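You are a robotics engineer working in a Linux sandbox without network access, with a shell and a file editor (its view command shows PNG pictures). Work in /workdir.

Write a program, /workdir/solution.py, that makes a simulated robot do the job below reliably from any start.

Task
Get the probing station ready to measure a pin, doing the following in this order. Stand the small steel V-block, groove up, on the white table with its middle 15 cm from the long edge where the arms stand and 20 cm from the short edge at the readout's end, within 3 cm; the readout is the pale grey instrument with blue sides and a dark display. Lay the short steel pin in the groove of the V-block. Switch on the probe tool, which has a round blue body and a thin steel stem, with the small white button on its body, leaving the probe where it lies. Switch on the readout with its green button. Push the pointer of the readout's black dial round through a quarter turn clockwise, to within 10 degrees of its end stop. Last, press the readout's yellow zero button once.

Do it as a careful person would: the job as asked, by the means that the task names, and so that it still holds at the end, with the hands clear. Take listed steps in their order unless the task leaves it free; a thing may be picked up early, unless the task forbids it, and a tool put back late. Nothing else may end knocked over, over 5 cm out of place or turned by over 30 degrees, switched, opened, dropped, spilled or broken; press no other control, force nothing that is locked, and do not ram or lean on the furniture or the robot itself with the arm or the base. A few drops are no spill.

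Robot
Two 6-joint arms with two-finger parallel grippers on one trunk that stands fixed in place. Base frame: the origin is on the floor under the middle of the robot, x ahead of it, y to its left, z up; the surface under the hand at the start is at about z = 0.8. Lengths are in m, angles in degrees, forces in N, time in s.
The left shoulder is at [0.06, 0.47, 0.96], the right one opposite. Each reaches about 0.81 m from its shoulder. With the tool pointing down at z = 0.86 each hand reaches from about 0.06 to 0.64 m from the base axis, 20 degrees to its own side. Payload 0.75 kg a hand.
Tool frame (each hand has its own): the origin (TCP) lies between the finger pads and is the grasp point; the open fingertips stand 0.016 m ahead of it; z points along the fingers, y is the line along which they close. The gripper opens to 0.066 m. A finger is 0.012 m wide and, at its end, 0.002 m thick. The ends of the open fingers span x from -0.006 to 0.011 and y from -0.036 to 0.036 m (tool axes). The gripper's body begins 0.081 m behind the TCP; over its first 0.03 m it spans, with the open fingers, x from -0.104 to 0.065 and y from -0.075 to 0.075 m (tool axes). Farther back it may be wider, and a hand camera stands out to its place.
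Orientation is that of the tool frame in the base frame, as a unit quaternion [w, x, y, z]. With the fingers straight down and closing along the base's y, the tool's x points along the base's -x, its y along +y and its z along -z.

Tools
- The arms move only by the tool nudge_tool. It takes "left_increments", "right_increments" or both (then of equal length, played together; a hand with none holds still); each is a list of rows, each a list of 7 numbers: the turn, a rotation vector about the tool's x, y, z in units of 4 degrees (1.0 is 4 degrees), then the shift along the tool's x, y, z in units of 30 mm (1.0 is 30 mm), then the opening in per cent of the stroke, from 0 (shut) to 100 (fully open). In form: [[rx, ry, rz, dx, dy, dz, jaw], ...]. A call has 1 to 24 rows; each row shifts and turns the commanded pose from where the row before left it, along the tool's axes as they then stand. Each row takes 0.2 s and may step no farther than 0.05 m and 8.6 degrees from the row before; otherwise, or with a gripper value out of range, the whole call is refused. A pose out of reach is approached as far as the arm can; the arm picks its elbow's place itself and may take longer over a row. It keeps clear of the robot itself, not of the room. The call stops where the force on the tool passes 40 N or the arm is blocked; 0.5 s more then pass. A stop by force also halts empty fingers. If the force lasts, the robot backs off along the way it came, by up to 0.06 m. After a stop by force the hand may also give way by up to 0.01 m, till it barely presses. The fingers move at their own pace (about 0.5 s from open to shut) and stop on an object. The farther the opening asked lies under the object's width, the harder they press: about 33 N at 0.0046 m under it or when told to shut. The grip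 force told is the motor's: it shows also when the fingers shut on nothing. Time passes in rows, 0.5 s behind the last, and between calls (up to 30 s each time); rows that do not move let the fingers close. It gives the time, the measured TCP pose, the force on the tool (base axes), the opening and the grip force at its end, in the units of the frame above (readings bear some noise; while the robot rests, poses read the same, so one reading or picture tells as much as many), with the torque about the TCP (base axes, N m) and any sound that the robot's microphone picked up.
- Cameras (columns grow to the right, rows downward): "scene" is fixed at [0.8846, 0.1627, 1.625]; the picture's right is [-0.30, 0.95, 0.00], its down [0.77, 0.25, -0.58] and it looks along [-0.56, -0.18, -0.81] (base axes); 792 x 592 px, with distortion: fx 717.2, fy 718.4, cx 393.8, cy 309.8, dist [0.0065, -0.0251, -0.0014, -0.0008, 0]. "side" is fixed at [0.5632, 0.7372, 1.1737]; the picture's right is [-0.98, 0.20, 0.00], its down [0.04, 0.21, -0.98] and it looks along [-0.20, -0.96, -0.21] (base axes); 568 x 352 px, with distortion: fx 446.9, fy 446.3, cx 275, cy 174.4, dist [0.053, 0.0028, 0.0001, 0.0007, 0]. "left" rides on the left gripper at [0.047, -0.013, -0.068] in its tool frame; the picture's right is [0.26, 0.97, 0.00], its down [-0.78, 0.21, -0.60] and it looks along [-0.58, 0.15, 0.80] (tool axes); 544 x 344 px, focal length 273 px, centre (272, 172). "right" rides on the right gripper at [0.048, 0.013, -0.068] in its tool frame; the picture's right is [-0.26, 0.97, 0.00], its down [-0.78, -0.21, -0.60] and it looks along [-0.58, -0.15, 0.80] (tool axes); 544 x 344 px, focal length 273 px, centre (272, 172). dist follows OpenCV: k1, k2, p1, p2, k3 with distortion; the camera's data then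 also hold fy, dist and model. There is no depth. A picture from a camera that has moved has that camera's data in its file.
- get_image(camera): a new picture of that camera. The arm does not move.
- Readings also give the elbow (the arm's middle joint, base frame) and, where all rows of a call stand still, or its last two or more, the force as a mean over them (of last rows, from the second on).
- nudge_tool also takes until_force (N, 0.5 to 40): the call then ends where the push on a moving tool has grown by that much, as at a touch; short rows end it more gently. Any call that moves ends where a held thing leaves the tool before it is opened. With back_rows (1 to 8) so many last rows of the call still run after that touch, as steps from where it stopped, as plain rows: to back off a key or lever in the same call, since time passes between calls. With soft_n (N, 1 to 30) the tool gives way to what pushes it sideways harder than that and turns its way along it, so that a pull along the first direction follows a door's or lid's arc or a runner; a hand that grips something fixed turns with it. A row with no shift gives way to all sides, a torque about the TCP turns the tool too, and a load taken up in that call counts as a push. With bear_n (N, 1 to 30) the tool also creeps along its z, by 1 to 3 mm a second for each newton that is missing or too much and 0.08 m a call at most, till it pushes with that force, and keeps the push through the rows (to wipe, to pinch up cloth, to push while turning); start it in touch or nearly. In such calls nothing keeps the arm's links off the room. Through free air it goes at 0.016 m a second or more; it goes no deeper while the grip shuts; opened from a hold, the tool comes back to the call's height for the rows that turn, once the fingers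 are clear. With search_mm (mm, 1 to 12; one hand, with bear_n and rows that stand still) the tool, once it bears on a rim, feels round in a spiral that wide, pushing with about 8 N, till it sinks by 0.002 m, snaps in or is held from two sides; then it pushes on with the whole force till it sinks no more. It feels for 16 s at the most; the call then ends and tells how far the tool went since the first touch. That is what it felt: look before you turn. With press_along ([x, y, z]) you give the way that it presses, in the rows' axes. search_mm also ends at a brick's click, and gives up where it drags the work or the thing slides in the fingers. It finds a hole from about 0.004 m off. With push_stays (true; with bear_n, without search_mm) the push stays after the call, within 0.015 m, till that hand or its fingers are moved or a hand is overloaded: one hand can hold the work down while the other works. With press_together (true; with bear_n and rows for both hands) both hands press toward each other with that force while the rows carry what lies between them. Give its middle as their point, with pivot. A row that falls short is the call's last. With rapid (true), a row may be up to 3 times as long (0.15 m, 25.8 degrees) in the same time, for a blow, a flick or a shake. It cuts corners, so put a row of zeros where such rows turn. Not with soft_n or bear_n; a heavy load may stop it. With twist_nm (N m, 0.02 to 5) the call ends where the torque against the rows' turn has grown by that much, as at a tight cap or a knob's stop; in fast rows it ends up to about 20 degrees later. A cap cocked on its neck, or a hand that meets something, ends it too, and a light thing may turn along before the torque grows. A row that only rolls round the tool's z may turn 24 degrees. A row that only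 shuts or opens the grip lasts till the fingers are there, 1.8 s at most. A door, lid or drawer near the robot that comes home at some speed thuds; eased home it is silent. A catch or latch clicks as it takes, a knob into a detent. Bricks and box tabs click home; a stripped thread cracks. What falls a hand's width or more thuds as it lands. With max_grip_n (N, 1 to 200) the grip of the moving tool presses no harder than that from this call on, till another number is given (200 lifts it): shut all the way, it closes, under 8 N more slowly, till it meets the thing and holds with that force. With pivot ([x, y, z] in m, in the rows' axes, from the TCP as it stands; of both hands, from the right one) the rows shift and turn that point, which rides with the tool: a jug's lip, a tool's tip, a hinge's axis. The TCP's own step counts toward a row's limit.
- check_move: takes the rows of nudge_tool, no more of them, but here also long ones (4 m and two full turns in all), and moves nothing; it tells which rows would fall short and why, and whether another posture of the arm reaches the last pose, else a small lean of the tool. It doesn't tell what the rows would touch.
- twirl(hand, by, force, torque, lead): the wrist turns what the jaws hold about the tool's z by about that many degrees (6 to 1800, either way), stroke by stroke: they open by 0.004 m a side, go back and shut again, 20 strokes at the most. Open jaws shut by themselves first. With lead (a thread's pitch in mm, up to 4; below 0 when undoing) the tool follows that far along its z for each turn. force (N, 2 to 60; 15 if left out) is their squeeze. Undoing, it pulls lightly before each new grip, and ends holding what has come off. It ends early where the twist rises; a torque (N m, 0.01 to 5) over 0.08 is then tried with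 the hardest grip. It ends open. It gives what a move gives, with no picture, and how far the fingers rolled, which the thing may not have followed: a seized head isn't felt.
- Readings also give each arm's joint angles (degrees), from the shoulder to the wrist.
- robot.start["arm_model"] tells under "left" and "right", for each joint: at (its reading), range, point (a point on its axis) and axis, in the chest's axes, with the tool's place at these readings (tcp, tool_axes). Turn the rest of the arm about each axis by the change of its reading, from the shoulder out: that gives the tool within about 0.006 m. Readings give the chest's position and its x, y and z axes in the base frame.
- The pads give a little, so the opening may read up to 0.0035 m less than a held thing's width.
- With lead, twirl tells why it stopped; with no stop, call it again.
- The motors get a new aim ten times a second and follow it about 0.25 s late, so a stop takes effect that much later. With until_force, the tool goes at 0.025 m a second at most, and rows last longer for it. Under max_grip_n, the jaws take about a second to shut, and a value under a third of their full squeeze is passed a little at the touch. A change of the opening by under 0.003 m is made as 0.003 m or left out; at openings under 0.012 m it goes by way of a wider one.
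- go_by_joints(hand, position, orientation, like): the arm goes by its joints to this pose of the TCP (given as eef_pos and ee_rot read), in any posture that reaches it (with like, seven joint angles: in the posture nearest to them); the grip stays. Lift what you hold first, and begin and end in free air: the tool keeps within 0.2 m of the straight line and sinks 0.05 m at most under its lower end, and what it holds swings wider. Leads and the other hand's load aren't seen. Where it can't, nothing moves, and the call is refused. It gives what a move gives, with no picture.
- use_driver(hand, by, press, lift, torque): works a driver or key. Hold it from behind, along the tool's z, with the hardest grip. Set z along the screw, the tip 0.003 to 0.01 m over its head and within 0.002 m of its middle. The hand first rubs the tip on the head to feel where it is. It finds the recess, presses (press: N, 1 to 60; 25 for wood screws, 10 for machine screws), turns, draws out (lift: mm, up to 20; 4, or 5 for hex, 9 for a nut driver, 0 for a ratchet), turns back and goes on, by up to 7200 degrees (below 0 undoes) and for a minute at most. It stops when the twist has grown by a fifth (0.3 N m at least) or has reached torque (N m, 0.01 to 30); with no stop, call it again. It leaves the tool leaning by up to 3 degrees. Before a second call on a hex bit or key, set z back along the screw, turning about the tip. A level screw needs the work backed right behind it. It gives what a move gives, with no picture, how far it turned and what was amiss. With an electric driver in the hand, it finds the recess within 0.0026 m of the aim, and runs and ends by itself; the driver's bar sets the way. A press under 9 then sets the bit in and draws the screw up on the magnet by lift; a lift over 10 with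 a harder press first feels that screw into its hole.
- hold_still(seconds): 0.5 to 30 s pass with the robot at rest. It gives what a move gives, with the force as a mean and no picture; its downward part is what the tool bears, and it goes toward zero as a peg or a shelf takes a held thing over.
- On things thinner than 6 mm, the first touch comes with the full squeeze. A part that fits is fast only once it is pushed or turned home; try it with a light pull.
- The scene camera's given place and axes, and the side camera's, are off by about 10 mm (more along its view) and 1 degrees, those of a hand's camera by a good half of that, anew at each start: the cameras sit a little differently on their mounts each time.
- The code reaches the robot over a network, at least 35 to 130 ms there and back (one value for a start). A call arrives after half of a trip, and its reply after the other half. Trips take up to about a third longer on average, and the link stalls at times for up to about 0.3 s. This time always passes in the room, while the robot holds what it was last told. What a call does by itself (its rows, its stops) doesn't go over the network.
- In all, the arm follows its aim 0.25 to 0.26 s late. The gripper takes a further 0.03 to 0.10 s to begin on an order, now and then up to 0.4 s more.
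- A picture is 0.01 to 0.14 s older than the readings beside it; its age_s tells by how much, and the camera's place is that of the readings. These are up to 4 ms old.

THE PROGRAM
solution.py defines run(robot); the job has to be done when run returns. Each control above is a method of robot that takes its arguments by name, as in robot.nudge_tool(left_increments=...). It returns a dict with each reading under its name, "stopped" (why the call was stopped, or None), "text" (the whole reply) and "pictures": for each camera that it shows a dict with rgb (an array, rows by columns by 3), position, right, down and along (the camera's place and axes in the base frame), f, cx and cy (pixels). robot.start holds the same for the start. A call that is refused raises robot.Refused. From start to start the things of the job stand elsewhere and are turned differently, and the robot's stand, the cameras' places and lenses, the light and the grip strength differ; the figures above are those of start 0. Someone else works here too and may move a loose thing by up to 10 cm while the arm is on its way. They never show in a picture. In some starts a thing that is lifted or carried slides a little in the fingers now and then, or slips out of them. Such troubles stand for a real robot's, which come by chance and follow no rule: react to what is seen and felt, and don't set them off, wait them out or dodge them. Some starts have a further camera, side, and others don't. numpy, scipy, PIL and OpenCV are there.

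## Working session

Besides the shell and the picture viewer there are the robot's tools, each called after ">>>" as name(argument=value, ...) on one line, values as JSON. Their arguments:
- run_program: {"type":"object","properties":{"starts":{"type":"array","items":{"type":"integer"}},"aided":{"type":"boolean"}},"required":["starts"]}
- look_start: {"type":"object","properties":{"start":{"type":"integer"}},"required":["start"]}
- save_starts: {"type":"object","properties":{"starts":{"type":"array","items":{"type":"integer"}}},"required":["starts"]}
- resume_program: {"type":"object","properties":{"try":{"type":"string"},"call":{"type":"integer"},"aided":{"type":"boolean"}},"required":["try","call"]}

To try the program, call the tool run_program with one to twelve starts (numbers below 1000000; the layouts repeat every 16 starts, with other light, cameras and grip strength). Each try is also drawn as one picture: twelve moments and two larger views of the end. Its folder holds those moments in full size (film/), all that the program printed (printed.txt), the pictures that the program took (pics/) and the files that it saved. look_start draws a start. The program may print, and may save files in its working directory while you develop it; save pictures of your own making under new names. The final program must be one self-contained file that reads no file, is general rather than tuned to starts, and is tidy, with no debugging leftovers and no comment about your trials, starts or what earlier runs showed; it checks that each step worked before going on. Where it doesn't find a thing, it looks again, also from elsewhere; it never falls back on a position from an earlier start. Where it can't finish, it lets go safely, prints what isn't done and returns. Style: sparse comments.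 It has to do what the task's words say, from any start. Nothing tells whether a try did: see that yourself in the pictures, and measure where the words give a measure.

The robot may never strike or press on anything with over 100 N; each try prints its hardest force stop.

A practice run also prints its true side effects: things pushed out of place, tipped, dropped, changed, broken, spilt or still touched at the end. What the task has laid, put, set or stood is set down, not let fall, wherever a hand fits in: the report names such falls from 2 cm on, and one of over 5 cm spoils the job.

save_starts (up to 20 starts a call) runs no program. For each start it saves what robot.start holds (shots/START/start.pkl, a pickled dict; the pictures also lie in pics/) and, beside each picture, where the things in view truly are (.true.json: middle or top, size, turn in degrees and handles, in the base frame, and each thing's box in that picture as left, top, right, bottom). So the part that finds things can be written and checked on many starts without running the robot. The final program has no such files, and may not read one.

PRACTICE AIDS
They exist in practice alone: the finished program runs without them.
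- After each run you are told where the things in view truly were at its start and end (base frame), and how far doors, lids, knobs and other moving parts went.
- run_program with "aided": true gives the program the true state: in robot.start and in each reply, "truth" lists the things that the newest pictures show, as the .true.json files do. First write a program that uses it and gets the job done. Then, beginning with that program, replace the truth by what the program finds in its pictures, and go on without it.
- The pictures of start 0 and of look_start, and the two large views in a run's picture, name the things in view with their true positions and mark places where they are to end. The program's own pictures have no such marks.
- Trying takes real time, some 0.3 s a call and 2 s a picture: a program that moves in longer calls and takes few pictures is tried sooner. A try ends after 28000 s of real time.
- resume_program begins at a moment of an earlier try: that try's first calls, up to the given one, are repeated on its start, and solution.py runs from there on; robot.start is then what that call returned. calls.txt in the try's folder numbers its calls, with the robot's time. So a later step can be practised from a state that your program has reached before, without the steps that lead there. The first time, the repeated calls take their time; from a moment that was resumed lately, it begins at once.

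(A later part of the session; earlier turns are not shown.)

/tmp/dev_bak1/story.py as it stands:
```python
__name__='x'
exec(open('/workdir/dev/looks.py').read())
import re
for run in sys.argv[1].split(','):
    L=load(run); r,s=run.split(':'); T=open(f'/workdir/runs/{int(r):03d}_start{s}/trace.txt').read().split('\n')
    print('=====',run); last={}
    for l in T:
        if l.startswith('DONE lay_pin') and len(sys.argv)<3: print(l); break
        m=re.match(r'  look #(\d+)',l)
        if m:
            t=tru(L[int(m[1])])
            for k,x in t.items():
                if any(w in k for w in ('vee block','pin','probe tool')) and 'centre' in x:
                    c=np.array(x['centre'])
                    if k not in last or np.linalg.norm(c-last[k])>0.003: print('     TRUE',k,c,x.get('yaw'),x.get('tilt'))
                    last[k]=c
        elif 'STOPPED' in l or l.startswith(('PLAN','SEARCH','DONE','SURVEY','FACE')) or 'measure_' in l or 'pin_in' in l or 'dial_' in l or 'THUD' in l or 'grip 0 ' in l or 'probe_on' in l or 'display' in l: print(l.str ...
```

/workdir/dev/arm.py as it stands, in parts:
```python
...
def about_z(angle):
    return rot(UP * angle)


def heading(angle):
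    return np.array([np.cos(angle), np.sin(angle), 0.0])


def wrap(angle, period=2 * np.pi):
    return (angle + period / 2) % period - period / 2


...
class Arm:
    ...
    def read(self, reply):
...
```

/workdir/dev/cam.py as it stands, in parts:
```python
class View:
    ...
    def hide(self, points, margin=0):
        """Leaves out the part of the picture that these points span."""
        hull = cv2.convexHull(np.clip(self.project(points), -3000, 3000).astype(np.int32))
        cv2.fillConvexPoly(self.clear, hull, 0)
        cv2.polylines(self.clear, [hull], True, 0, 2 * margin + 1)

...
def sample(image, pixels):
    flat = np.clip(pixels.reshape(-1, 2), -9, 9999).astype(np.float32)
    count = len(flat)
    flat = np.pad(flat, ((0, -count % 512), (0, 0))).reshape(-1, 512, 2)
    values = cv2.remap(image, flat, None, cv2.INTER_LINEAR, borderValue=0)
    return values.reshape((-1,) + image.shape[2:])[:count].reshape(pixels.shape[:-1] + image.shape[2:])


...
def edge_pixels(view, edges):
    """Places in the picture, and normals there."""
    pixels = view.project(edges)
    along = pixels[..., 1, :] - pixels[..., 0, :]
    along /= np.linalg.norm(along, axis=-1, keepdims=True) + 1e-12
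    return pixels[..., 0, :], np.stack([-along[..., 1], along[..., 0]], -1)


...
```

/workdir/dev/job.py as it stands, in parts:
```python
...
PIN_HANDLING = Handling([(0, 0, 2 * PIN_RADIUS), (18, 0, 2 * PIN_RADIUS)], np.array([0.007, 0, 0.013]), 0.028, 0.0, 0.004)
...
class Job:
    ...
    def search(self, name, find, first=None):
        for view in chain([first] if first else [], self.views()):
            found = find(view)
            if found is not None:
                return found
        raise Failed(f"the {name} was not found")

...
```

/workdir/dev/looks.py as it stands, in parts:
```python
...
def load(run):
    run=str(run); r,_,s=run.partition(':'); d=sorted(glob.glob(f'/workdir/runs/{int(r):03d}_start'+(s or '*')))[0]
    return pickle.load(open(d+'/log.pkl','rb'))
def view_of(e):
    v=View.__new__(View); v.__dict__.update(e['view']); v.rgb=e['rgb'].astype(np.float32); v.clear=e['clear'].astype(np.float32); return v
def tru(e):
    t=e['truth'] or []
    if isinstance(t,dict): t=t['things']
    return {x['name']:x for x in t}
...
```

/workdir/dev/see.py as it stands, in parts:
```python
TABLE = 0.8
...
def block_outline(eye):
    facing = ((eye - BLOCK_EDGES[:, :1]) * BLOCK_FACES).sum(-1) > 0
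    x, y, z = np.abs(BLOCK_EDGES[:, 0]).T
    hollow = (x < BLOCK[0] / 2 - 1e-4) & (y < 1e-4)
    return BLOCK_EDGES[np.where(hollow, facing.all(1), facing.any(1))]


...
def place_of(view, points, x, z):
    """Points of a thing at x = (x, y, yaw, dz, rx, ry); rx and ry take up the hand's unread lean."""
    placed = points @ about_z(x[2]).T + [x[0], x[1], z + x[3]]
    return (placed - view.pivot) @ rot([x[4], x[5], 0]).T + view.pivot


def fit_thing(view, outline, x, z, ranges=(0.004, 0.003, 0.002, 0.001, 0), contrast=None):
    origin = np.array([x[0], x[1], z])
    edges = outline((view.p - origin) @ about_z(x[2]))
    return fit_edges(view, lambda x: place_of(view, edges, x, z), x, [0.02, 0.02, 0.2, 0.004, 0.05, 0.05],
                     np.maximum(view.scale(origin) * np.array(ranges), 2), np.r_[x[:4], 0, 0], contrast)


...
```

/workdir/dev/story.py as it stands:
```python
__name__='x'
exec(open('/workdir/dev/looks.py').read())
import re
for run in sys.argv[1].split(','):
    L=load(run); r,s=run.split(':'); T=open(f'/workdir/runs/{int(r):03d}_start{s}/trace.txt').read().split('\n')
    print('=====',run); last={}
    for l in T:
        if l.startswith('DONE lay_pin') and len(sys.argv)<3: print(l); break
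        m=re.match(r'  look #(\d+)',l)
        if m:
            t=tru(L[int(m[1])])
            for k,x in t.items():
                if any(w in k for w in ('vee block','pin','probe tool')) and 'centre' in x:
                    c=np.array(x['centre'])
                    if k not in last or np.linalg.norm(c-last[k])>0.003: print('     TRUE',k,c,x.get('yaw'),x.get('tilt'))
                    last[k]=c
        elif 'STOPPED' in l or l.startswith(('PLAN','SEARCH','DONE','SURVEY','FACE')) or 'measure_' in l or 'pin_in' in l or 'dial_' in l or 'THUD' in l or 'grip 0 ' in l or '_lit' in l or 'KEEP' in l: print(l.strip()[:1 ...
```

>>> run_program(starts=[3,8,7,11,12,13,14,15], aided=true)

```text
start 3: the program ran to its end; ended at 843 s after 523 calls; force stops 0; side effects: none; picture: runs/017_start3/film.png
truly, at the start (base frame, m): vee block middle [0.385, -0.041, 0.816], turned -91.0 degrees; table readout end top [0.38, -0.08, 0.8], turned -90.0 degrees; steel dowel pin middle [0.32, -0.05, 0.804], turned -90.0 degrees; probe power button middle [0.527, 0.19, 0.865], slid to -0.0 (shut 0.0, open 0.002); readout power button middle [0.647, 0.191, 0.918], slid to -0.0 (shut 0.0, open 0.002); readout mode dial middle [0.652, 0.078, 0.924], turned to 0.0 degrees (shut 0.0, open 90.0); readout zero button middle [0.647, 0.143, 0.918], slid to -0.0 (shut 0.0, open 0.002); probe roller middle [0.365, 0.19, 0.832], turned to -0.0 degrees (shut 0.0, open 360.0); eraser middle [0.3, -0.17, 0.806], turned -90.0 degrees; probe tool middle [0.452, 0.19, 0.832], turned -90.0 degrees; masking tape middle [0.35, -0.35, 0.812], turned -90.0 degrees
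truly, at the end (base frame, m): vee block middle [0.371, 0.077, 0.816], turned 39.0 degrees; table readout end top [0.38, -0.08, 0.8], turned -90.0 degrees; steel dowel pin middle [0.338, -0.096, 0.804], turned -100.0 degrees; probe power button middle [0.527, 0.19, 0.865], slid to -0.0 (shut 0.0, open 0.002); readout power button middle [0.647, 0.191, 0.918], slid to -0.0 (shut 0.0, open 0.002); readout mode dial middle [0.652, 0.078, 0.924], turned to 0.0 degrees (shut 0.0, open 90.0); readout zero button middle [0.647, 0.143, 0.918], slid to -0.0 (shut 0.0, open 0.002); marker pen middle [0.35, -0.5, 0.809], turned -90.0 degrees; masking tape middle [0.35, -0.35, 0.812], turned -90.0 degrees; probe roller middle [0.365, 0.19, 0.832], turned to -0.0 degrees (shut 0.0, open 360.0); reference ball middle [0.53, -0.3, 0.844], turned -90.0 degrees
truly, parts that move: probe power button slides from 0 (shut) to 2 (open) mm: -0 at the start, -0 to -0 on the way, -0 at the end; readout power button slides from 0 (shut) to 2 (open) mm: -0 at the start, -0 to -0 on the way, -0 at the end; readout mode dial turns from 0 (shut) to 90 (open) degrees: 0 at the start, 0 to 0 on the way, 0 at the end; readout zero button slides from 0 (shut) to 2 (open) mm: -0 at the start, -0 to -0 on the way, -0 at the end; probe roller turns from 0 (shut) to 360 (open) degrees: -0 at the start, -0 to -0 on the way, -0 at the end
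Stopped: the pin did not get into the groove. Not done: lay the pin in the groove, check the V-block's place, switch on the probe, switch on the readout, turn the dial, press the zero button, check the V-block's place at the end.
stops 1 looks 53 plans 27 ['DONE stand_block t=101.6']

start 8: the program ran to its end; ended at 190 s after 130 calls; force stops 0; side effects: none; picture: runs/017_start8/film.png
truly, at the start (base frame, m): vee block middle [0.454, 0.001, 0.816], turned -144.0 degrees; table readout end top [0.38, -0.08, 0.8], turned -90.0 degrees; steel dowel pin middle [0.32, -0.05, 0.804], turned -90.0 degrees; probe power button middle [0.526, 0.19, 0.865], slid to -0.0 (shut 0.0, open 0.002); readout power button middle [0.647, 0.191, 0.918], slid to -0.0 (shut 0.0, open 0.002); readout mode dial middle [0.652, 0.078, 0.924], turned to 0.0 degrees (shut 0.0, open 90.0); readout zero button middle [0.647, 0.143, 0.918], slid to -0.0 (shut 0.0, open 0.002); probe roller middle [0.365, 0.19, 0.832], turned to -0.0 degrees (shut 0.0, open 360.0); marker pen middle [0.35, -0.5, 0.809], turned -90.0 degrees; masking tape middle [0.35, -0.35, 0.812], turned -90.0 degrees; probe tool middle [0.452, 0.19, 0.832], turned -90.0 degrees; reference ball middle [0.53, -0.3, 0.844], turned -90.0 degrees
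truly, at the end (base frame, m): vee block middle [0.387, 0.08, 0.816], turned -136.0 degrees; table readout end top [0.38, -0.08, 0.8], turned -90.0 degrees; steel dowel pin middle [0.386, 0.081, 0.823], turned -136.0 degrees; probe power button middle [0.526, 0.19, 0.865], slid to -0.0 (shut 0.0, open 0.002); readout power button middle [0.647, 0.191, 0.918], slid to -0.0 (shut 0.0, open 0.002); readout mode dial middle [0.652, 0.078, 0.924], turned to 90.0 degrees (shut 0.0, open 90.0); readout zero button middle [0.647, 0.143, 0.918], slid to -0.0 (shut 0.0, open 0.002); marker pen middle [0.35, -0.5, 0.809], turned -90.0 degrees; masking tape middle [0.35, -0.35, 0.812], turned -90.0 degrees; probe roller middle [0.365, 0.19, 0.832], turned to 0.0 degrees (shut 0.0, open 360.0); reference ball middle [0.53, -0.3, 0.844], turned -90.0 degrees
truly, parts that move: probe power button slides from 0 (shut) to 2 (open) mm: -0 at the start, -0 to 1.2 on the way, -0 at the end; readout power button slides from 0 (shut) to 2 (open) mm: -0 at the start, -0 to 1.2 on the way, -0 at the end; readout mode dial turns from 0 (shut) to 90 (open) degrees: 0 at the start, 0 to 90 on the way, 90 at the end; readout zero button slides from 0 (shut) to 2 (open) mm: -0 at the start, -0 to 1.5 on the way, -0 at the end; probe roller turns from 0 (shut) to 360 (open) degrees: -0 at the start, -0 to -0 on the way, 0 at the end; bench supply switch turns from 0 (shut) to 90 (open) degrees: 90 at the start, 90 to 90 on the way, 90 at the end
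stops 0 looks 18 plans 4 ['DONE keep_block t=190.2']

start 7: the program ran to its end; ended at 645 s after 389 calls; force stops 1, the hardest at 40 N; side effects: none; picture: runs/017_start7/film.png
truly, at the start (base frame, m): vee block middle [0.647, -0.059, 0.816], turned -36.0 degrees; table readout end top [0.608, -0.071, 0.8], turned -45.0 degrees; steel dowel pin middle [0.544, -0.092, 0.804], turned -45.0 degrees; probe power button middle [0.521, 0.224, 0.865], slid to -0.0 (shut 0.0, open 0.002); readout power button middle [0.605, 0.31, 0.918], slid to -0.0 (shut 0.0, open 0.002); readout mode dial middle [0.689, 0.233, 0.924], turned to 0.0 degrees (shut 0.0, open 90.0); readout zero button middle [0.639, 0.276, 0.918], slid to -0.0 (shut 0.0, open 0.002); probe roller middle [0.407, 0.11, 0.832], turned to -0.0 degrees (shut 0.0, open 360.0); probe tool middle [0.468, 0.171, 0.832], turned -45.0 degrees
truly, at the end (base frame, m): vee block middle [0.499, 0.046, 0.816], turned -39.0 degrees; table readout end top [0.608, -0.071, 0.8], turned -45.0 degrees; steel dowel pin middle [0.499, 0.045, 0.823], turned 141.0 degrees; probe power button middle [0.521, 0.223, 0.865], slid to -0.0 (shut 0.0, open 0.002); readout power button middle [0.605, 0.31, 0.918], slid to -0.0 (shut 0.0, open 0.002); readout mode dial middle [0.689, 0.233, 0.924], turned to 90.0 degrees (shut 0.0, open 90.0); readout zero button middle [0.639, 0.276, 0.918], slid to -0.0 (shut 0.0, open 0.002)
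truly, parts that move: probe power button slides from 0 (shut) to 2 (open) mm: -0 at the start, -0 to 1.9 on the way, -0 at the end; readout power button slides from 0 (shut) to 2 (open) mm: -0 at the start, -0 to 1.7 on the way, -0 at the end; readout mode dial turns from 0 (shut) to 90 (open) degrees: 0 at the start, 0 to 90 on the way, 90 at the end; readout zero button slides from 0 (shut) to 2 (open) mm: -0 at the start, -0 to 2 on the way, -0 at the end; probe roller turns from 0 (shut) to 360 (open) degrees: -0 at the start, -0 to -0 on the way, 0 at the end; bench supply switch turns from 0 (shut) to 90 (open) degrees: 90 at the start, 90 to 90 on the way, 90 at the end
stops 1 looks 46 plans 18 ['DONE keep_block t=645.0']

start 11: the program ran to its end; ended at 433 s after 269 calls; force stops 0; side effects: none; picture: runs/017_start11/film.png
truly, at the start (base frame, m): vee block middle [0.476, -0.017, 0.816], turned 15.0 degrees; table readout end top [0.38, -0.08, 0.8], turned -90.0 degrees; steel dowel pin middle [0.32, -0.05, 0.804], turned -90.0 degrees; probe power button middle [0.526, 0.19, 0.865], slid to -0.0 (shut 0.0, open 0.002); readout power button middle [0.647, 0.191, 0.918], slid to -0.0 (shut 0.0, open 0.002); readout mode dial middle [0.652, 0.078, 0.924], turned to 0.0 degrees (shut 0.0, open 90.0); readout zero button middle [0.647, 0.143, 0.918], slid to -0.0 (shut 0.0, open 0.002); probe roller middle [0.365, 0.19, 0.832], turned to -0.0 degrees (shut 0.0, open 360.0); marker pen middle [0.35, -0.5, 0.809], turned -90.0 degrees; masking tape middle [0.35, -0.35, 0.812], turned -90.0 degrees; probe tool middle [0.452, 0.19, 0.832], turned -90.0 degrees; reference ball middle [0.53, -0.3, 0.844], turned -90.0 degrees
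truly, at the end (base frame, m): vee block middle [0.384, 0.08, 0.816], turned 31.0 degrees; table readout end top [0.38, -0.08, 0.8], turned -90.0 degrees; steel dowel pin middle [0.386, 0.077, 0.823], turned 31.0 degrees; probe power button middle [0.526, 0.19, 0.865], slid to -0.0 (shut 0.0, open 0.002); readout power button middle [0.647, 0.191, 0.918], slid to -0.0 (shut 0.0, open 0.002); readout mode dial middle [0.652, 0.078, 0.924], turned to 90.0 degrees (shut 0.0, open 90.0); readout zero button middle [0.647, 0.143, 0.918], slid to -0.0 (shut 0.0, open 0.002); marker pen middle [0.35, -0.5, 0.809], turned -90.0 degrees; masking tape middle [0.35, -0.35, 0.812], turned -90.0 degrees; probe roller middle [0.365, 0.19, 0.832], turned to -0.0 degrees (shut 0.0, open 360.0); reference ball middle [0.53, -0.3, 0.844], turned -90.0 degrees
truly, parts that move: probe power button slides from 0 (shut) to 2 (open) mm: -0 at the start, -0 to 1.9 on the way, -0 at the end; readout power button slides from 0 (shut) to 2 (open) mm: -0 at the start, -0 to 0.8 on the way, -0 at the end; readout mode dial turns from 0 (shut) to 90 (open) degrees: 0 at the start, 0 to 90 on the way, 90 at the end; readout zero button slides from 0 (shut) to 2 (open) mm: -0 at the start, -0 to 2 on the way, -0 at the end; probe roller turns from 0 (shut) to 360 (open) degrees: -0 at the start, -0 to -0 on the way, -0 at the end; bench supply switch turns from 0 (shut) to 90 (open) degrees: 90 at the start, 90 to 90 on the way, 90 at the end
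stops 0 looks 34 plans 12 ['DONE keep_block t=432.9']

start 12: the program ran to its end; ended at 313 s after 199 calls; force stops 0; side effects: none; picture: runs/017_start12/film.png
truly, at the start (base frame, m): vee block middle [0.522, -0.111, 0.816], turned 136.0 degrees; table readout end top [0.43, -0.03, 0.8], turned -90.0 degrees; steel dowel pin middle [0.37, 0.0, 0.804], turned -90.0 degrees; probe power button middle [0.576, 0.24, 0.865], slid to -0.0 (shut 0.0, open 0.002); readout power button middle [0.697, 0.241, 0.918], slid to -0.0 (shut 0.0, open 0.002); readout mode dial middle [0.702, 0.128, 0.924], turned to 0.0 degrees (shut 0.0, open 90.0); readout zero button middle [0.697, 0.193, 0.918], slid to -0.0 (shut 0.0, open 0.002); probe roller middle [0.415, 0.24, 0.832], turned to -0.0 degrees (shut 0.0, open 360.0); marker pen middle [0.4, -0.45, 0.809], turned -90.0 degrees; masking tape middle [0.4, -0.3, 0.812], turned -90.0 degrees; probe tool middle [0.502, 0.24, 0.832], turned -90.0 degrees
truly, at the end (base frame, m): vee block middle [0.427, 0.131, 0.816], turned 148.0 degrees; table readout end top [0.43, -0.03, 0.8], turned -90.0 degrees; steel dowel pin middle [0.429, 0.134, 0.823], turned -32.0 degrees; probe power button middle [0.576, 0.24, 0.865], slid to -0.0 (shut 0.0, open 0.002); readout power button middle [0.697, 0.241, 0.918], slid to -0.0 (shut 0.0, open 0.002); readout mode dial middle [0.702, 0.128, 0.924], turned to 90.0 degrees (shut 0.0, open 90.0); readout zero button middle [0.697, 0.193, 0.918], slid to -0.0 (shut 0.0, open 0.002); marker pen middle [0.4, -0.45, 0.809], turned -90.0 degrees; masking tape middle [0.4, -0.3, 0.812], turned -90.0 degrees; probe roller middle [0.415, 0.24, 0.832], turned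 to 0.0 degrees (shut 0.0, open 360.0)
truly, parts that move: probe power button slides from 0 (shut) to 2 (open) mm: -0 at the start, -0 to 0.8 on the way, -0 at the end; readout power button slides from 0 (shut) to 2 (open) mm: -0 at the start, -0 to 1.4 on the way, -0 at the end; readout mode dial turns from 0 (shut) to 90 (open) degrees: 0 at the start, 0 to 90 on the way, 90 at the end; readout zero button slides from 0 (shut) to 2 (open) mm: -0 at the start, -0 to 1.4 on the way, -0 at the end; probe roller turns from 0 (shut) to 360 (open) degrees: -0 at the start, -0 to -0 on the way, 0 at the end
stops 0 looks 26 plans 8 ['DONE keep_block t=312.6']

start 13: the program ran to its end; ended at 765 s after 475 calls; force stops 0; side effects: none; picture: runs/017_start13/film.png
truly, at the start (base frame, m): vee block middle [0.437, -0.112, 0.816], turned -113.0 degrees; table readout end top [0.38, -0.03, 0.8], turned -90.0 degrees; steel dowel pin middle [0.32, 0.0, 0.804], turned -90.0 degrees; probe power button middle [0.526, 0.24, 0.865], slid to -0.0 (shut 0.0, open 0.002); readout power button middle [0.647, 0.241, 0.918], slid to -0.0 (shut 0.0, open 0.002); readout mode dial middle [0.652, 0.128, 0.924], turned to 0.0 degrees (shut 0.0, open 90.0); readout zero button middle [0.647, 0.193, 0.918], slid to -0.0 (shut 0.0, open 0.002); probe roller middle [0.365, 0.24, 0.832], turned to -0.0 degrees (shut 0.0, open 360.0); marker pen middle [0.35, -0.45, 0.809], turned -90.0 degrees; masking tape middle [0.35, -0.3, 0.812], turned -90.0 degrees; probe tool middle [0.452, 0.24, 0.832], turned -90.0 degrees
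truly, at the end (base frame, m): vee block middle [0.382, 0.125, 0.816], turned -119.0 degrees; table readout end top [0.38, -0.03, 0.8], turned -90.0 degrees; steel dowel pin middle [0.322, -0.043, 0.804], turned 81.0 degrees; probe power button middle [0.526, 0.24, 0.865], slid to -0.0 (shut 0.0, open 0.002); readout power button middle [0.647, 0.241, 0.918], slid to -0.0 (shut 0.0, open 0.002); readout mode dial middle [0.652, 0.128, 0.924], turned to 0.0 degrees (shut 0.0, open 90.0); readout zero button middle [0.647, 0.193, 0.918], slid to -0.0 (shut 0.0, open 0.002); marker pen middle [0.35, -0.45, 0.809], turned -90.0 degrees; masking tape middle [0.35, -0.3, 0.812], turned -90.0 degrees; probe roller middle [0.365, 0.24, 0.832], turned to -0.0 degrees (shut 0.0, open 360.0)
truly, parts that move: probe power button slides from 0 (shut) to 2 (open) mm: -0 at the start, -0 to -0 on the way, -0 at the end; readout power button slides from 0 (shut) to 2 (open) mm: -0 at the start, -0 to -0 on the way, -0 at the end; readout mode dial turns from 0 (shut) to 90 (open) degrees: 0 at the start, 0 to 0 on the way, 0 at the end; readout zero button slides from 0 (shut) to 2 (open) mm: -0 at the start, -0 to -0 on the way, -0 at the end; probe roller turns from 0 (shut) to 360 (open) degrees: -0 at the start, -0 to -0 on the way, -0 at the end
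Stopped: the pin did not get into the groove. Not done: lay the pin in the groove, check the V-block's place, switch on the probe, switch on the readout, turn the dial, press the zero button, check the V-block's place at the end.
stops 0 looks 52 plans 26 ['DONE stand_block t=55.4']

start 14: the program ran to its end; ended at 306 s after 192 calls; force stops 0; side effects: none; picture: runs/017_start14/film.png
truly, at the start (base frame, m): vee block middle [0.46, -0.142, 0.816], turned 160.0 degrees; table readout end top [0.38, -0.08, 0.8], turned -90.0 degrees; steel dowel pin middle [0.32, -0.05, 0.804], turned -90.0 degrees; probe power button middle [0.526, 0.19, 0.865], slid to -0.0 (shut 0.0, open 0.002); readout power button middle [0.647, 0.191, 0.918], slid to -0.0 (shut 0.0, open 0.002); readout mode dial middle [0.652, 0.078, 0.924], turned to 0.0 degrees (shut 0.0, open 90.0); readout zero button middle [0.647, 0.143, 0.918], slid to -0.0 (shut 0.0, open 0.002); probe roller middle [0.365, 0.19, 0.832], turned to -0.0 degrees (shut 0.0, open 360.0); marker pen middle [0.35, -0.5, 0.809], turned -90.0 degrees; masking tape middle [0.35, -0.35, 0.812], turned -90.0 degrees; probe tool middle [0.452, 0.19, 0.832], turned -90.0 degrees; reference ball middle [0.53, -0.3, 0.844], turned -90.0 degrees
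truly, at the end (base frame, m): vee block middle [0.395, 0.082, 0.816], turned 150.0 degrees; table readout end top [0.38, -0.08, 0.8], turned -90.0 degrees; steel dowel pin middle [0.4, 0.09, 0.824], turned 150.0 degrees; probe power button middle [0.526, 0.188, 0.865], slid to -0.0 (shut 0.0, open 0.002); readout power button middle [0.647, 0.191, 0.918], slid to -0.0 (shut 0.0, open 0.002); readout mode dial middle [0.652, 0.078, 0.924], turned to 90.0 degrees (shut 0.0, open 90.0); readout zero button middle [0.647, 0.143, 0.918], slid to -0.0 (shut 0.0, open 0.002); marker pen middle [0.35, -0.5, 0.809], turned -90.0 degrees; masking tape middle [0.35, -0.35, 0.812], turned -90.0 degrees; probe roller middle [0.365, 0.189, 0.832], turned to -0.0 degrees (shut 0.0, open 360.0); reference ball middle [0.53, -0.3, 0.844], turned -90.0 degrees; eraser middle [0.3, -0.17, 0.806], turned -90.0 degrees
truly, parts that move: probe power button slides from 0 (shut) to 2 (open) mm: -0 at the start, -0 to 2 on the way, -0 at the end; readout power button slides from 0 (shut) to 2 (open) mm: -0 at the start, -0 to 0.8 on the way, -0 at the end; readout mode dial turns from 0 (shut) to 90 (open) degrees: 0 at the start, 0 to 90 on the way, 90 at the end; readout zero button slides from 0 (shut) to 2 (open) mm: -0 at the start, -0 to 1.1 on the way, -0 at the end; probe roller turns from 0 (shut) to 360 (open) degrees: -0 at the start, -0 to -0 on the way, -0 at the end
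stops 0 looks 30 plans 11 ['DONE keep_block t=299.4']

start 15: the program ran to its end; ended at 795 s after 485 calls; force stops 0; side effects: none; picture: runs/017_start15/film.png
truly, at the start (base frame, m): vee block middle [0.408, -0.026, 0.816], turned -132.0 degrees; table readout end top [0.38, -0.08, 0.8], turned -90.0 degrees; steel dowel pin middle [0.32, -0.05, 0.804], turned -90.0 degrees; probe power button middle [0.526, 0.19, 0.865], slid to -0.0 (shut 0.0, open 0.002); readout power button middle [0.647, 0.191, 0.918], slid to -0.0 (shut 0.0, open 0.002); readout mode dial middle [0.652, 0.078, 0.924], turned to 0.0 degrees (shut 0.0, open 90.0); readout zero button middle [0.647, 0.143, 0.918], slid to -0.0 (shut 0.0, open 0.002); probe roller middle [0.365, 0.19, 0.832], turned to -0.0 degrees (shut 0.0, open 360.0); eraser middle [0.3, -0.17, 0.806], turned -90.0 degrees; probe tool middle [0.452, 0.19, 0.832], turned -90.0 degrees; masking tape middle [0.35, -0.35, 0.812], turned -90.0 degrees
truly, at the end (base frame, m): vee block middle [0.387, 0.083, 0.816], turned -140.0 degrees; table readout end top [0.38, -0.08, 0.8], turned -90.0 degrees; steel dowel pin middle [0.332, -0.089, 0.804], turned 66.0 degrees; probe power button middle [0.526, 0.19, 0.865], slid to -0.0 (shut 0.0, open 0.002); readout power button middle [0.647, 0.191, 0.918], slid to -0.0 (shut 0.0, open 0.002); readout mode dial middle [0.652, 0.078, 0.924], turned to 0.0 degrees (shut 0.0, open 90.0); readout zero button middle [0.647, 0.143, 0.918], slid to -0.0 (shut 0.0, open 0.002); marker pen middle [0.35, -0.5, 0.809], turned -90.0 degrees; masking tape middle [0.35, -0.35, 0.812], turned -90.0 degrees; probe roller middle [0.365, 0.19, 0.832],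 turned to -0.0 degrees (shut 0.0, open 360.0); reference ball middle [0.53, -0.3, 0.844], turned -90.0 degrees
truly, parts that move: probe power button slides from 0 (shut) to 2 (open) mm: -0 at the start, -0 to -0 on the way, -0 at the end; readout power button slides from 0 (shut) to 2 (open) mm: -0 at the start, -0 to -0 on the way, -0 at the end; readout mode dial turns from 0 (shut) to 90 (open) degrees: 0 at the start, 0 to 0 on the way, 0 at the end; readout zero button slides from 0 (shut) to 2 (open) mm: -0 at the start, -0 to -0 on the way, -0 at the end; probe roller turns from 0 (shut) to 360 (open) degrees: -0 at the start, -0 to -0 on the way, -0 at the end
Stopped: the pin did not get into the groove. Not done: lay the pin in the groove, check the V-block's place, switch on the probe, switch on the readout, turn the dial, press the zero button, check the V-block's place at the end.
stops 0 looks 52 plans 26 ['DONE stand_block t=48.0']
```

```bash
cd /workdir; export OMP_NUM_THREADS=1; for s in 3 13 15 7 11 12 14 8; do echo -n "$s: "; grep -A1 'look #.* ' runs/017_start$s/trace.txt >/dev/null; python3 - <<EOF
__name__='x'
exec(open('/workdir/dev/looks.py').read())
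import re
L=load('17:$s'); T=open('/workdir/runs/017_start$s/trace.txt').read()
print([re.search(r'measure_block #%d (.*)'%i,T)[1][-4:] for i,e in enumerate(L) if 0.003<e['opening']<0.01],[i for i,e in enumerate(L) if 0.003<e['opening']<0.01][:3])
EOF
done; python3 dev/story.py 17:13 | head -24; python3 dev/looks.py 17:13,17:15,17:3 '[6,7,10]' 3 1.0
```

```text
3: ['0.00', '0.00', '0.00', '0.00', '0.00', '0.00', '0.00', '0.00', '0.00', '0.00', '0.32'] [9, 13, 17]
13: ['0.00', '0.00', '0.00', '0.00', '0.00', '0.00', '0.00', '0.00', '0.00', '0.00', '0.00', '0.00'] [6, 10, 14]
15: ['0.00', '0.00', '0.00', '0.00', '0.00', '0.00', '0.00', '0.00', '0.00', '0.00', '0.00', '0.00'] [6, 10, 14]
7: ['0.00', '0.00', '0.00', '0.00', '0.00', '0.00', '0.00', '0.93'] [6, 10, 14]
11: ['0.00', '0.00', '0.00', '0.00', '0.83'] [6, 10, 14]
12: ['0.00', '0.00', '0.63'] [6, 10, 14]
14: ['0.00', '0.80'] [8, 12]
8: ['0.79'] [6]
===== 17:13
SEARCH readout [0.64 0.13 0.   0.   0.   0.  ]
SEARCH table's edge (array([0.1943, 0.3317, 0.8   ]), np.float64(-0.008726646259971648), True)
     TRUE vee block [ 0.437 -0.112  0.816] -113.0 0
     TRUE steel dowel pin [0.32  0.    0.804] -90.0 90
     TRUE probe tool [0.452 0.24  0.832] -90.0 90
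SEARCH V-block [ 0.4424 -0.132   2.7489  0.      0.      0.    ]
SURVEY goal [0.3763 0.1282 0.8   ] shift [ 0.0338 -0.0022  0.    ] block [ 442.4 -132.   157.5    0.     0.     0. ] pin [318.8 -15.6   0.    0.    0.    0. ] probe [0.54
PLAN right tilt 44 turn 270 heading 60 to [0.376 0.128] cost 3.4
measure_block #1 [ 431.6 -118.9  156.3    1.9   -1.6    1. ] share 0.73
measure_block #2 [ 434.5 -111.8  155.7   -3.1   -0.5    0.2] share 0.89
grip 0 -> 0.0499
     TRUE vee block [0.382 0.125 0.816] -119.0 0
measure_block #3 [377.2 129.7 149.7   1.3   1.   -0.4] share 0.89
PLAN left tilt 8 turn 0 heading 330 to [0.377 0.13 ] cost 0.7
DONE stand_block t=55.4
PLAN left tilt 8 turn 0 heading 330 to [0.377 0.13 ] cost 0.7
PLAN left tilt 8 turn 0 heading 330 to [0.377 0.13 ] cost 0.7
measure_pin #4 [315.2  -4.8   6.    0.    0.    0. ] [0.59 0.  ]
measure_pin #5 [317.6  -1.2   4.    0.    0.    0. ] [0.49 0.  ]
grip 0 -> 0.0065
     TRUE steel dowel pin [0.369 0.137 0.854] -119.0 90
measure_block #6 None share 0.00
     TRUE steel dowel pin [ 0.32  -0.001  0.804] -90.0 90
```

View /workdir/pics/a.png

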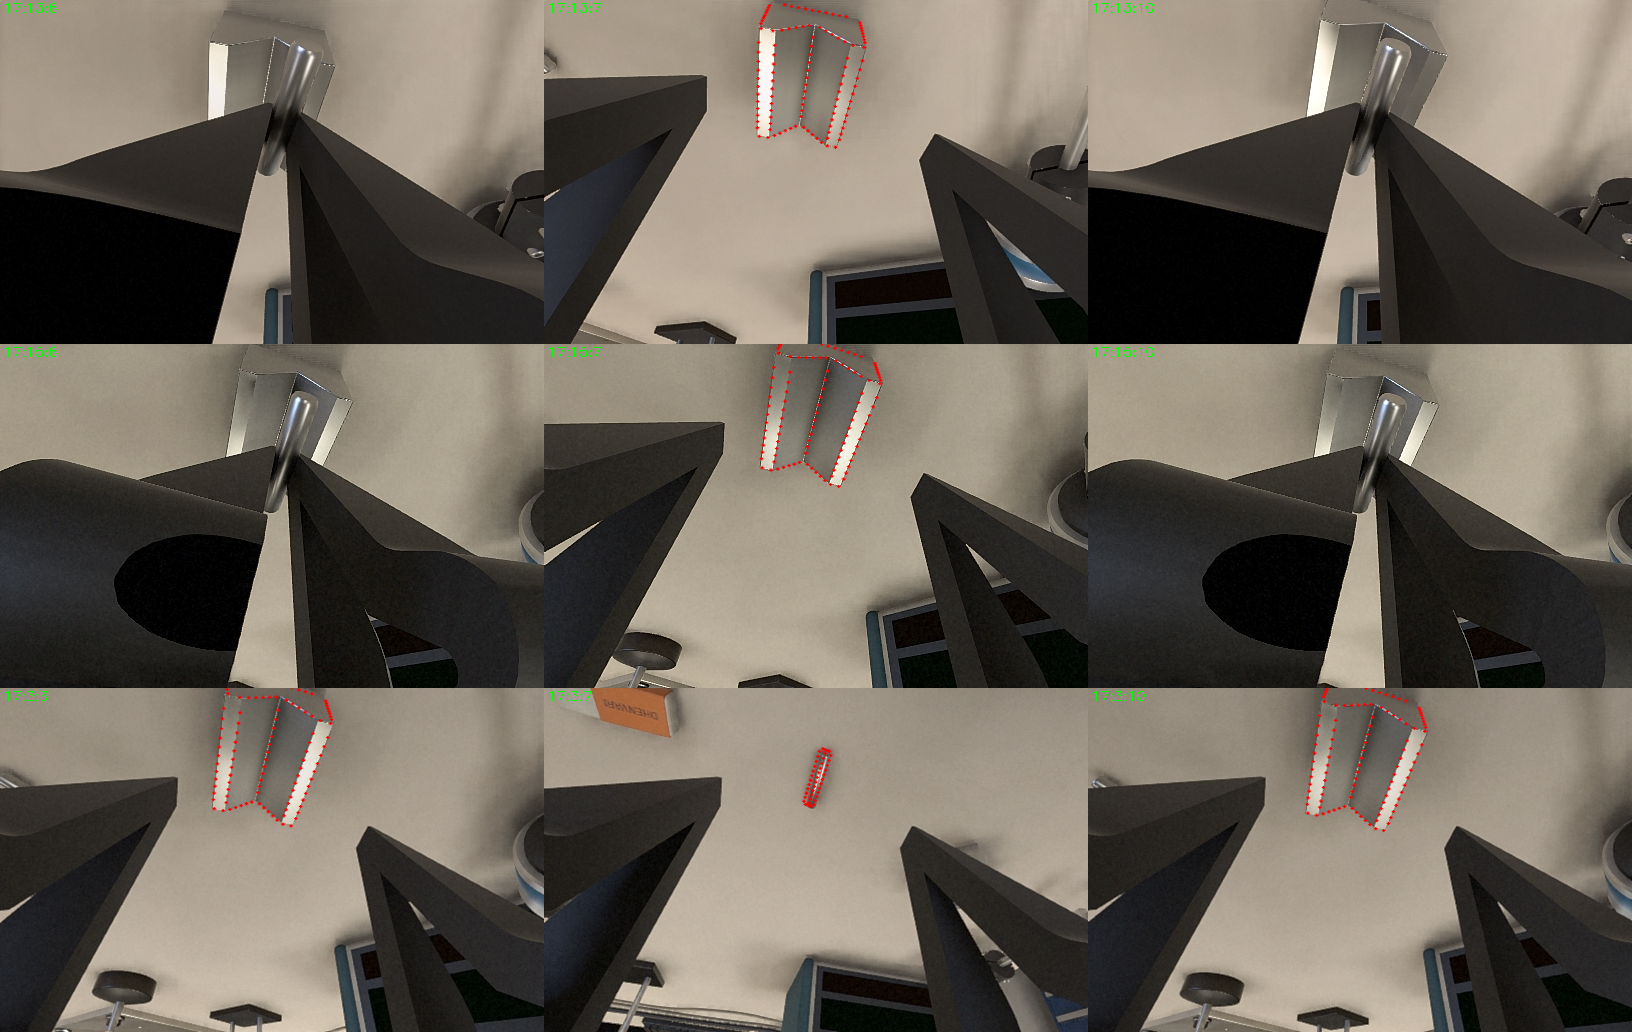

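```bash
cd /workdir; export OMP_NUM_THREADS=1; cat > /tmp/p9.py <<'EOF'
__name__='x'
exec(open('/workdir/dev/looks.py').read())
D=[]
for d in sorted(glob.glob('/workdir/runs/01[067]_start*')):
    L=pickle.load(open(d+'/log.pkl','rb')); s=d.split('/')[-1].replace('_start',':'); n=0
    for i,e in enumerate(L):
        if 0.003<e['opening']<0.01 and n<4:
            c=[c for c in e['calls'] if c[0]=='measure_block'][0]; n+=1
            t=tru(e); rel=np.array(t['vee block']['centre'])[:2]-np.array(t['steel dowel pin']['centre'])[:2]
            ref=(e['p']+e['R']@PIN_HANDLING.point)[:2]+rel
            D.append((s,i,e,c[1][0],ref))
pickle.dump(D,open('/tmp/held.pkl','wb'))
EOF
python3 /tmp/p9.py; cat > /tmp/p10.py <<'EOF'
__name__='x'
exec(open('/workdir/dev/looks.py').read())
D=pickle.load(open('/tmp/held.pkl','rb'))
def masked(e):
    view=view_of(e)
    view.hide(e['p'] + (PIN_HANDLING.point + list(product((-0.026, 0.026), (-0.004, 0.004), (-0.006, 0.003)))) @ e['R'].T, 2)
    return view
def shift(view, edges, shifts):
    light = cv2.GaussianBlur(np.log(view.rgb.mean(2) + 15), (0, 0), 1.5)
    at, normal = edge_pixels(view, edges + shifts[:, None, None])
    step = sum(sample(cv2.Sobel(light, -1, 1 - k, k) * view.clear, at) * normal[..., k] for k in (0, 1))
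    seen=sample(view.clear,at)
    return shifts[(np.tanh(np.abs(step) / 0.12).sum(1)/np.maximum(seen.sum(1),0.5*len(edges))).argmax()]
def B(view,x):
    best=(0,None)
    for dyaw in (0,):
        x=np.r_[x[:2],x[2]+dyaw,0,0,0]
        edges=block_outline((view.p-[x[0],x[1],TABLE])@about_z(x[2]))
        t=np.arange(-0.024,0.0241,0.001)
        x[[0,1,3]]+=shift(view,place_of(view,edges,x,TABLE),np.array(list(product(t,t,(-0.006,0,0.006)))))
        x,sh=fit_thing(view,block_outline,x,TABLE)
        if sh>best[0]: best=(sh,x)
    return best
import time
for s,i,e,g,ref in D:
    t0=time.time(); sh,x=B(masked(e),g)
    a=heading(x[2])[:2]; d=x[:2]-ref
    far=B(masked(e),g+[0.04,0.02,0,0,0,0])[0]
    print(s,i,'%.2f'%sh,'along %.1f across %.1f'%(d@a*1e3,np.cross(np.r_[a,0],np.r_[d,0])[2]*1e3),(x[3:]*[1e3,57,57]).round(1),'dyaw %.1f'%np.degrees(wrap(x[2]-g[2],np.pi)),'guess err',((g[:2]-x[:2])*1e3).round(),'far %.2f'%far)
EOF
python3 /tmp/p10.py
```

```text
Traceback (most recent call last):
  File "/tmp/p9.py", line 8, in <module>
    c=[c for c in e['calls'] if c[0]=='measure_block'][0]; n+=1
                  ~^^^^^^^^^
KeyError: 'calls'
Traceback (most recent call last):
  File "/tmp/p10.py", line 3, in <module>
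    D=pickle.load(open('/tmp/held.pkl','rb'))
                  ~~~~^^^^^^^^^^^^^^^^^^^^^^
FileNotFoundError: [Errno 2] No such file or directory: '/tmp/held.pkl'
```

```bash
cd /workdir; export OMP_NUM_THREADS=1; sed -i "s/if 0.003<e\['opening'\]<0.01 and n<4:/if 0.003<e['opening']<0.01 and n<3 and e.get('calls'):/" /tmp/p9.py; python3 /tmp/p9.py; python3 /tmp/p10.py
```

```text
010:0 8 0.71 along -2.7 across -1.6 [-2.4  0.4  0.1] dyaw -2.6 guess err [-4.  0.] far 0.47
010:1 8 0.76 along 0.6 across 0.6 [1.9 0.2 0.2] dyaw 1.3 guess err [ 3. -1.] far 0.34
010:5 8 0.89 along -3.1 across 0.2 [2.2 0.4 2. ] dyaw 1.6 guess err [-5.  7.] far 0.26
016:10 6 0.81 along -0.6 across -0.6 [-2.5  0.5  1.5] dyaw -0.8 guess err [1. 5.] far 0.18
016:2 9 0.71 along 1.5 across -1.3 [-5.5  2.3 -2. ] dyaw 0.2 guess err [-1. -7.] far 0.18
016:3 8 0.77 along -3.5 across 0.2 [-3.5  0.6  1.6] dyaw 0.4 guess err [ 1. -0.] far 0.35
016:4 6 0.77 along -3.2 across -0.3 [-0.6 -0.2  0.3] dyaw 0.1 guess err [-0.  0.] far 0.29
016:6 6 0.75 along 1.7 across 0.1 [1.1 1.2 0.7] dyaw -0.4 guess err [0. 1.] far 0.51
016:7 6 0.84 along 4.4 across -0.1 [0.2 0.2 0.2] dyaw 0.6 guess err [ 2. -1.] far 0.23
016:8 6 0.74 along 1.6 across 1.1 [-2.9  1.1 -1.3] dyaw 0.3 guess err [-2. -2.] far 0.47
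016:9 6 0.76 along 1.8 across -0.5 [-1.5 -1.1  1.4] dyaw 6.3 guess err [-4. -3.] far 0.23
016:9 13 0.68 along 0.2 across -0.2 [-2.7 -0.7 -2.1] dyaw -0.2 guess err [ 1. -0.] far 0.13
017:11 6 0.80 along 1.2 across -0.8 [-1.7  0.4 -0.8] dyaw 1.1 guess err [-2. -1.] far 0.19
017:11 10 0.78 along 3.6 across -0.2 [-1.6  0.2 -0.3] dyaw 1.7 guess err [-1.  0.] far 0.23
017:11 14 0.79 along 1.9 across -0.5 [-1.8  0.6  0.2] dyaw 0.3 guess err [-1. -0.] far 0.22
017:12 6 0.59 along 4.1 across -0.2 [-2.2 -1.5  1. ] dyaw -0.6 guess err [ 4. -2.] far 0.18
017:12 10 0.68 along 1.7 across 0.8 [-3.   0.9 -0.9] dyaw -0.7 guess err [ 2. -1.] far 0.18
017:12 14 0.62 along 3.5 across 0.5 [-3.  -1.2  0.3] dyaw -1.0 guess err [ 1. -1.] far 0.30
017:13 6 0.70 along 0.6 across 0.1 [-0.1  0.7  0.5] dyaw 4.8 guess err [-3.  7.] far 0.31
017:13 10 0.79 along 0.7 across -0.6 [-0.7 -0.5  0.6] dyaw -0.2 guess err [1. 0.] far 0.24
017:13 14 0.75 along 1.8 across -0.5 [-0.1 -1.   0.8] dyaw 0.2 guess err [-0. -1.] far 0.20
017:14 8 0.66 along 3.6 across 0.5 [-7.9  1.4 -1.6] dyaw -6.0 guess err [-5.  1.] far 0.36
017:14 12 0.48 along 2.1 across -1.1 [ 3.  -1.   0.6] dyaw 4.9 guess err [5. 3.] far 0.37
017:15 6 0.81 along -1.1 across -1.0 [-3.2  1.2  1. ] dyaw 0.4 guess err [-0. -0.] far 0.14
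017:15 10 0.75 along -0.4 across -0.1 [-3.3  0.4  0.4] dyaw -0.2 guess err [-1. -0.] far 0.18
017:15 14 0.77 along -2.3 across -1.0 [-2.9  0.9  1.5] dyaw 0.6 guess err [-2. -0.] far 0.24
017:3 9 0.65 along -3.9 across 0.2 [-4.1  0.3 -0.6] dyaw 0.5 guess err [-0. -0.] far 0.14
017:3 13 0.80 along -6.7 across -0.8 [-4.9  0.7  3. ] dyaw 0.8 guess err [-3. -1.] far 0.47
017:3 17 0.78 along -7.7 across 0.1 [-5.3  1.1  1.5] dyaw 0.5 guess err [-0.  0.] far 0.21
017:7 6 0.92 along -0.8 across 0.0 [0.2 0.3 0. ] dyaw 0.5 guess err [ 2. -0.] far 0.34
017:7 10 0.88 along -3.0 across 0.3 [ 0.3  0.3 -0.1] dyaw 0.4 guess err [1. 0.] far 0.38
017:7 14 0.91 along -5.0 across -0.3 [ 0.4  0.3 -0. ] dyaw 0.4 guess err [1. 0.] far 0.39
017:8 6 0.77 along 2.1 across 0.1 [-3.   1.2 -1.3] dyaw 0.2 guess err [-3. -2.] far 0.48
```

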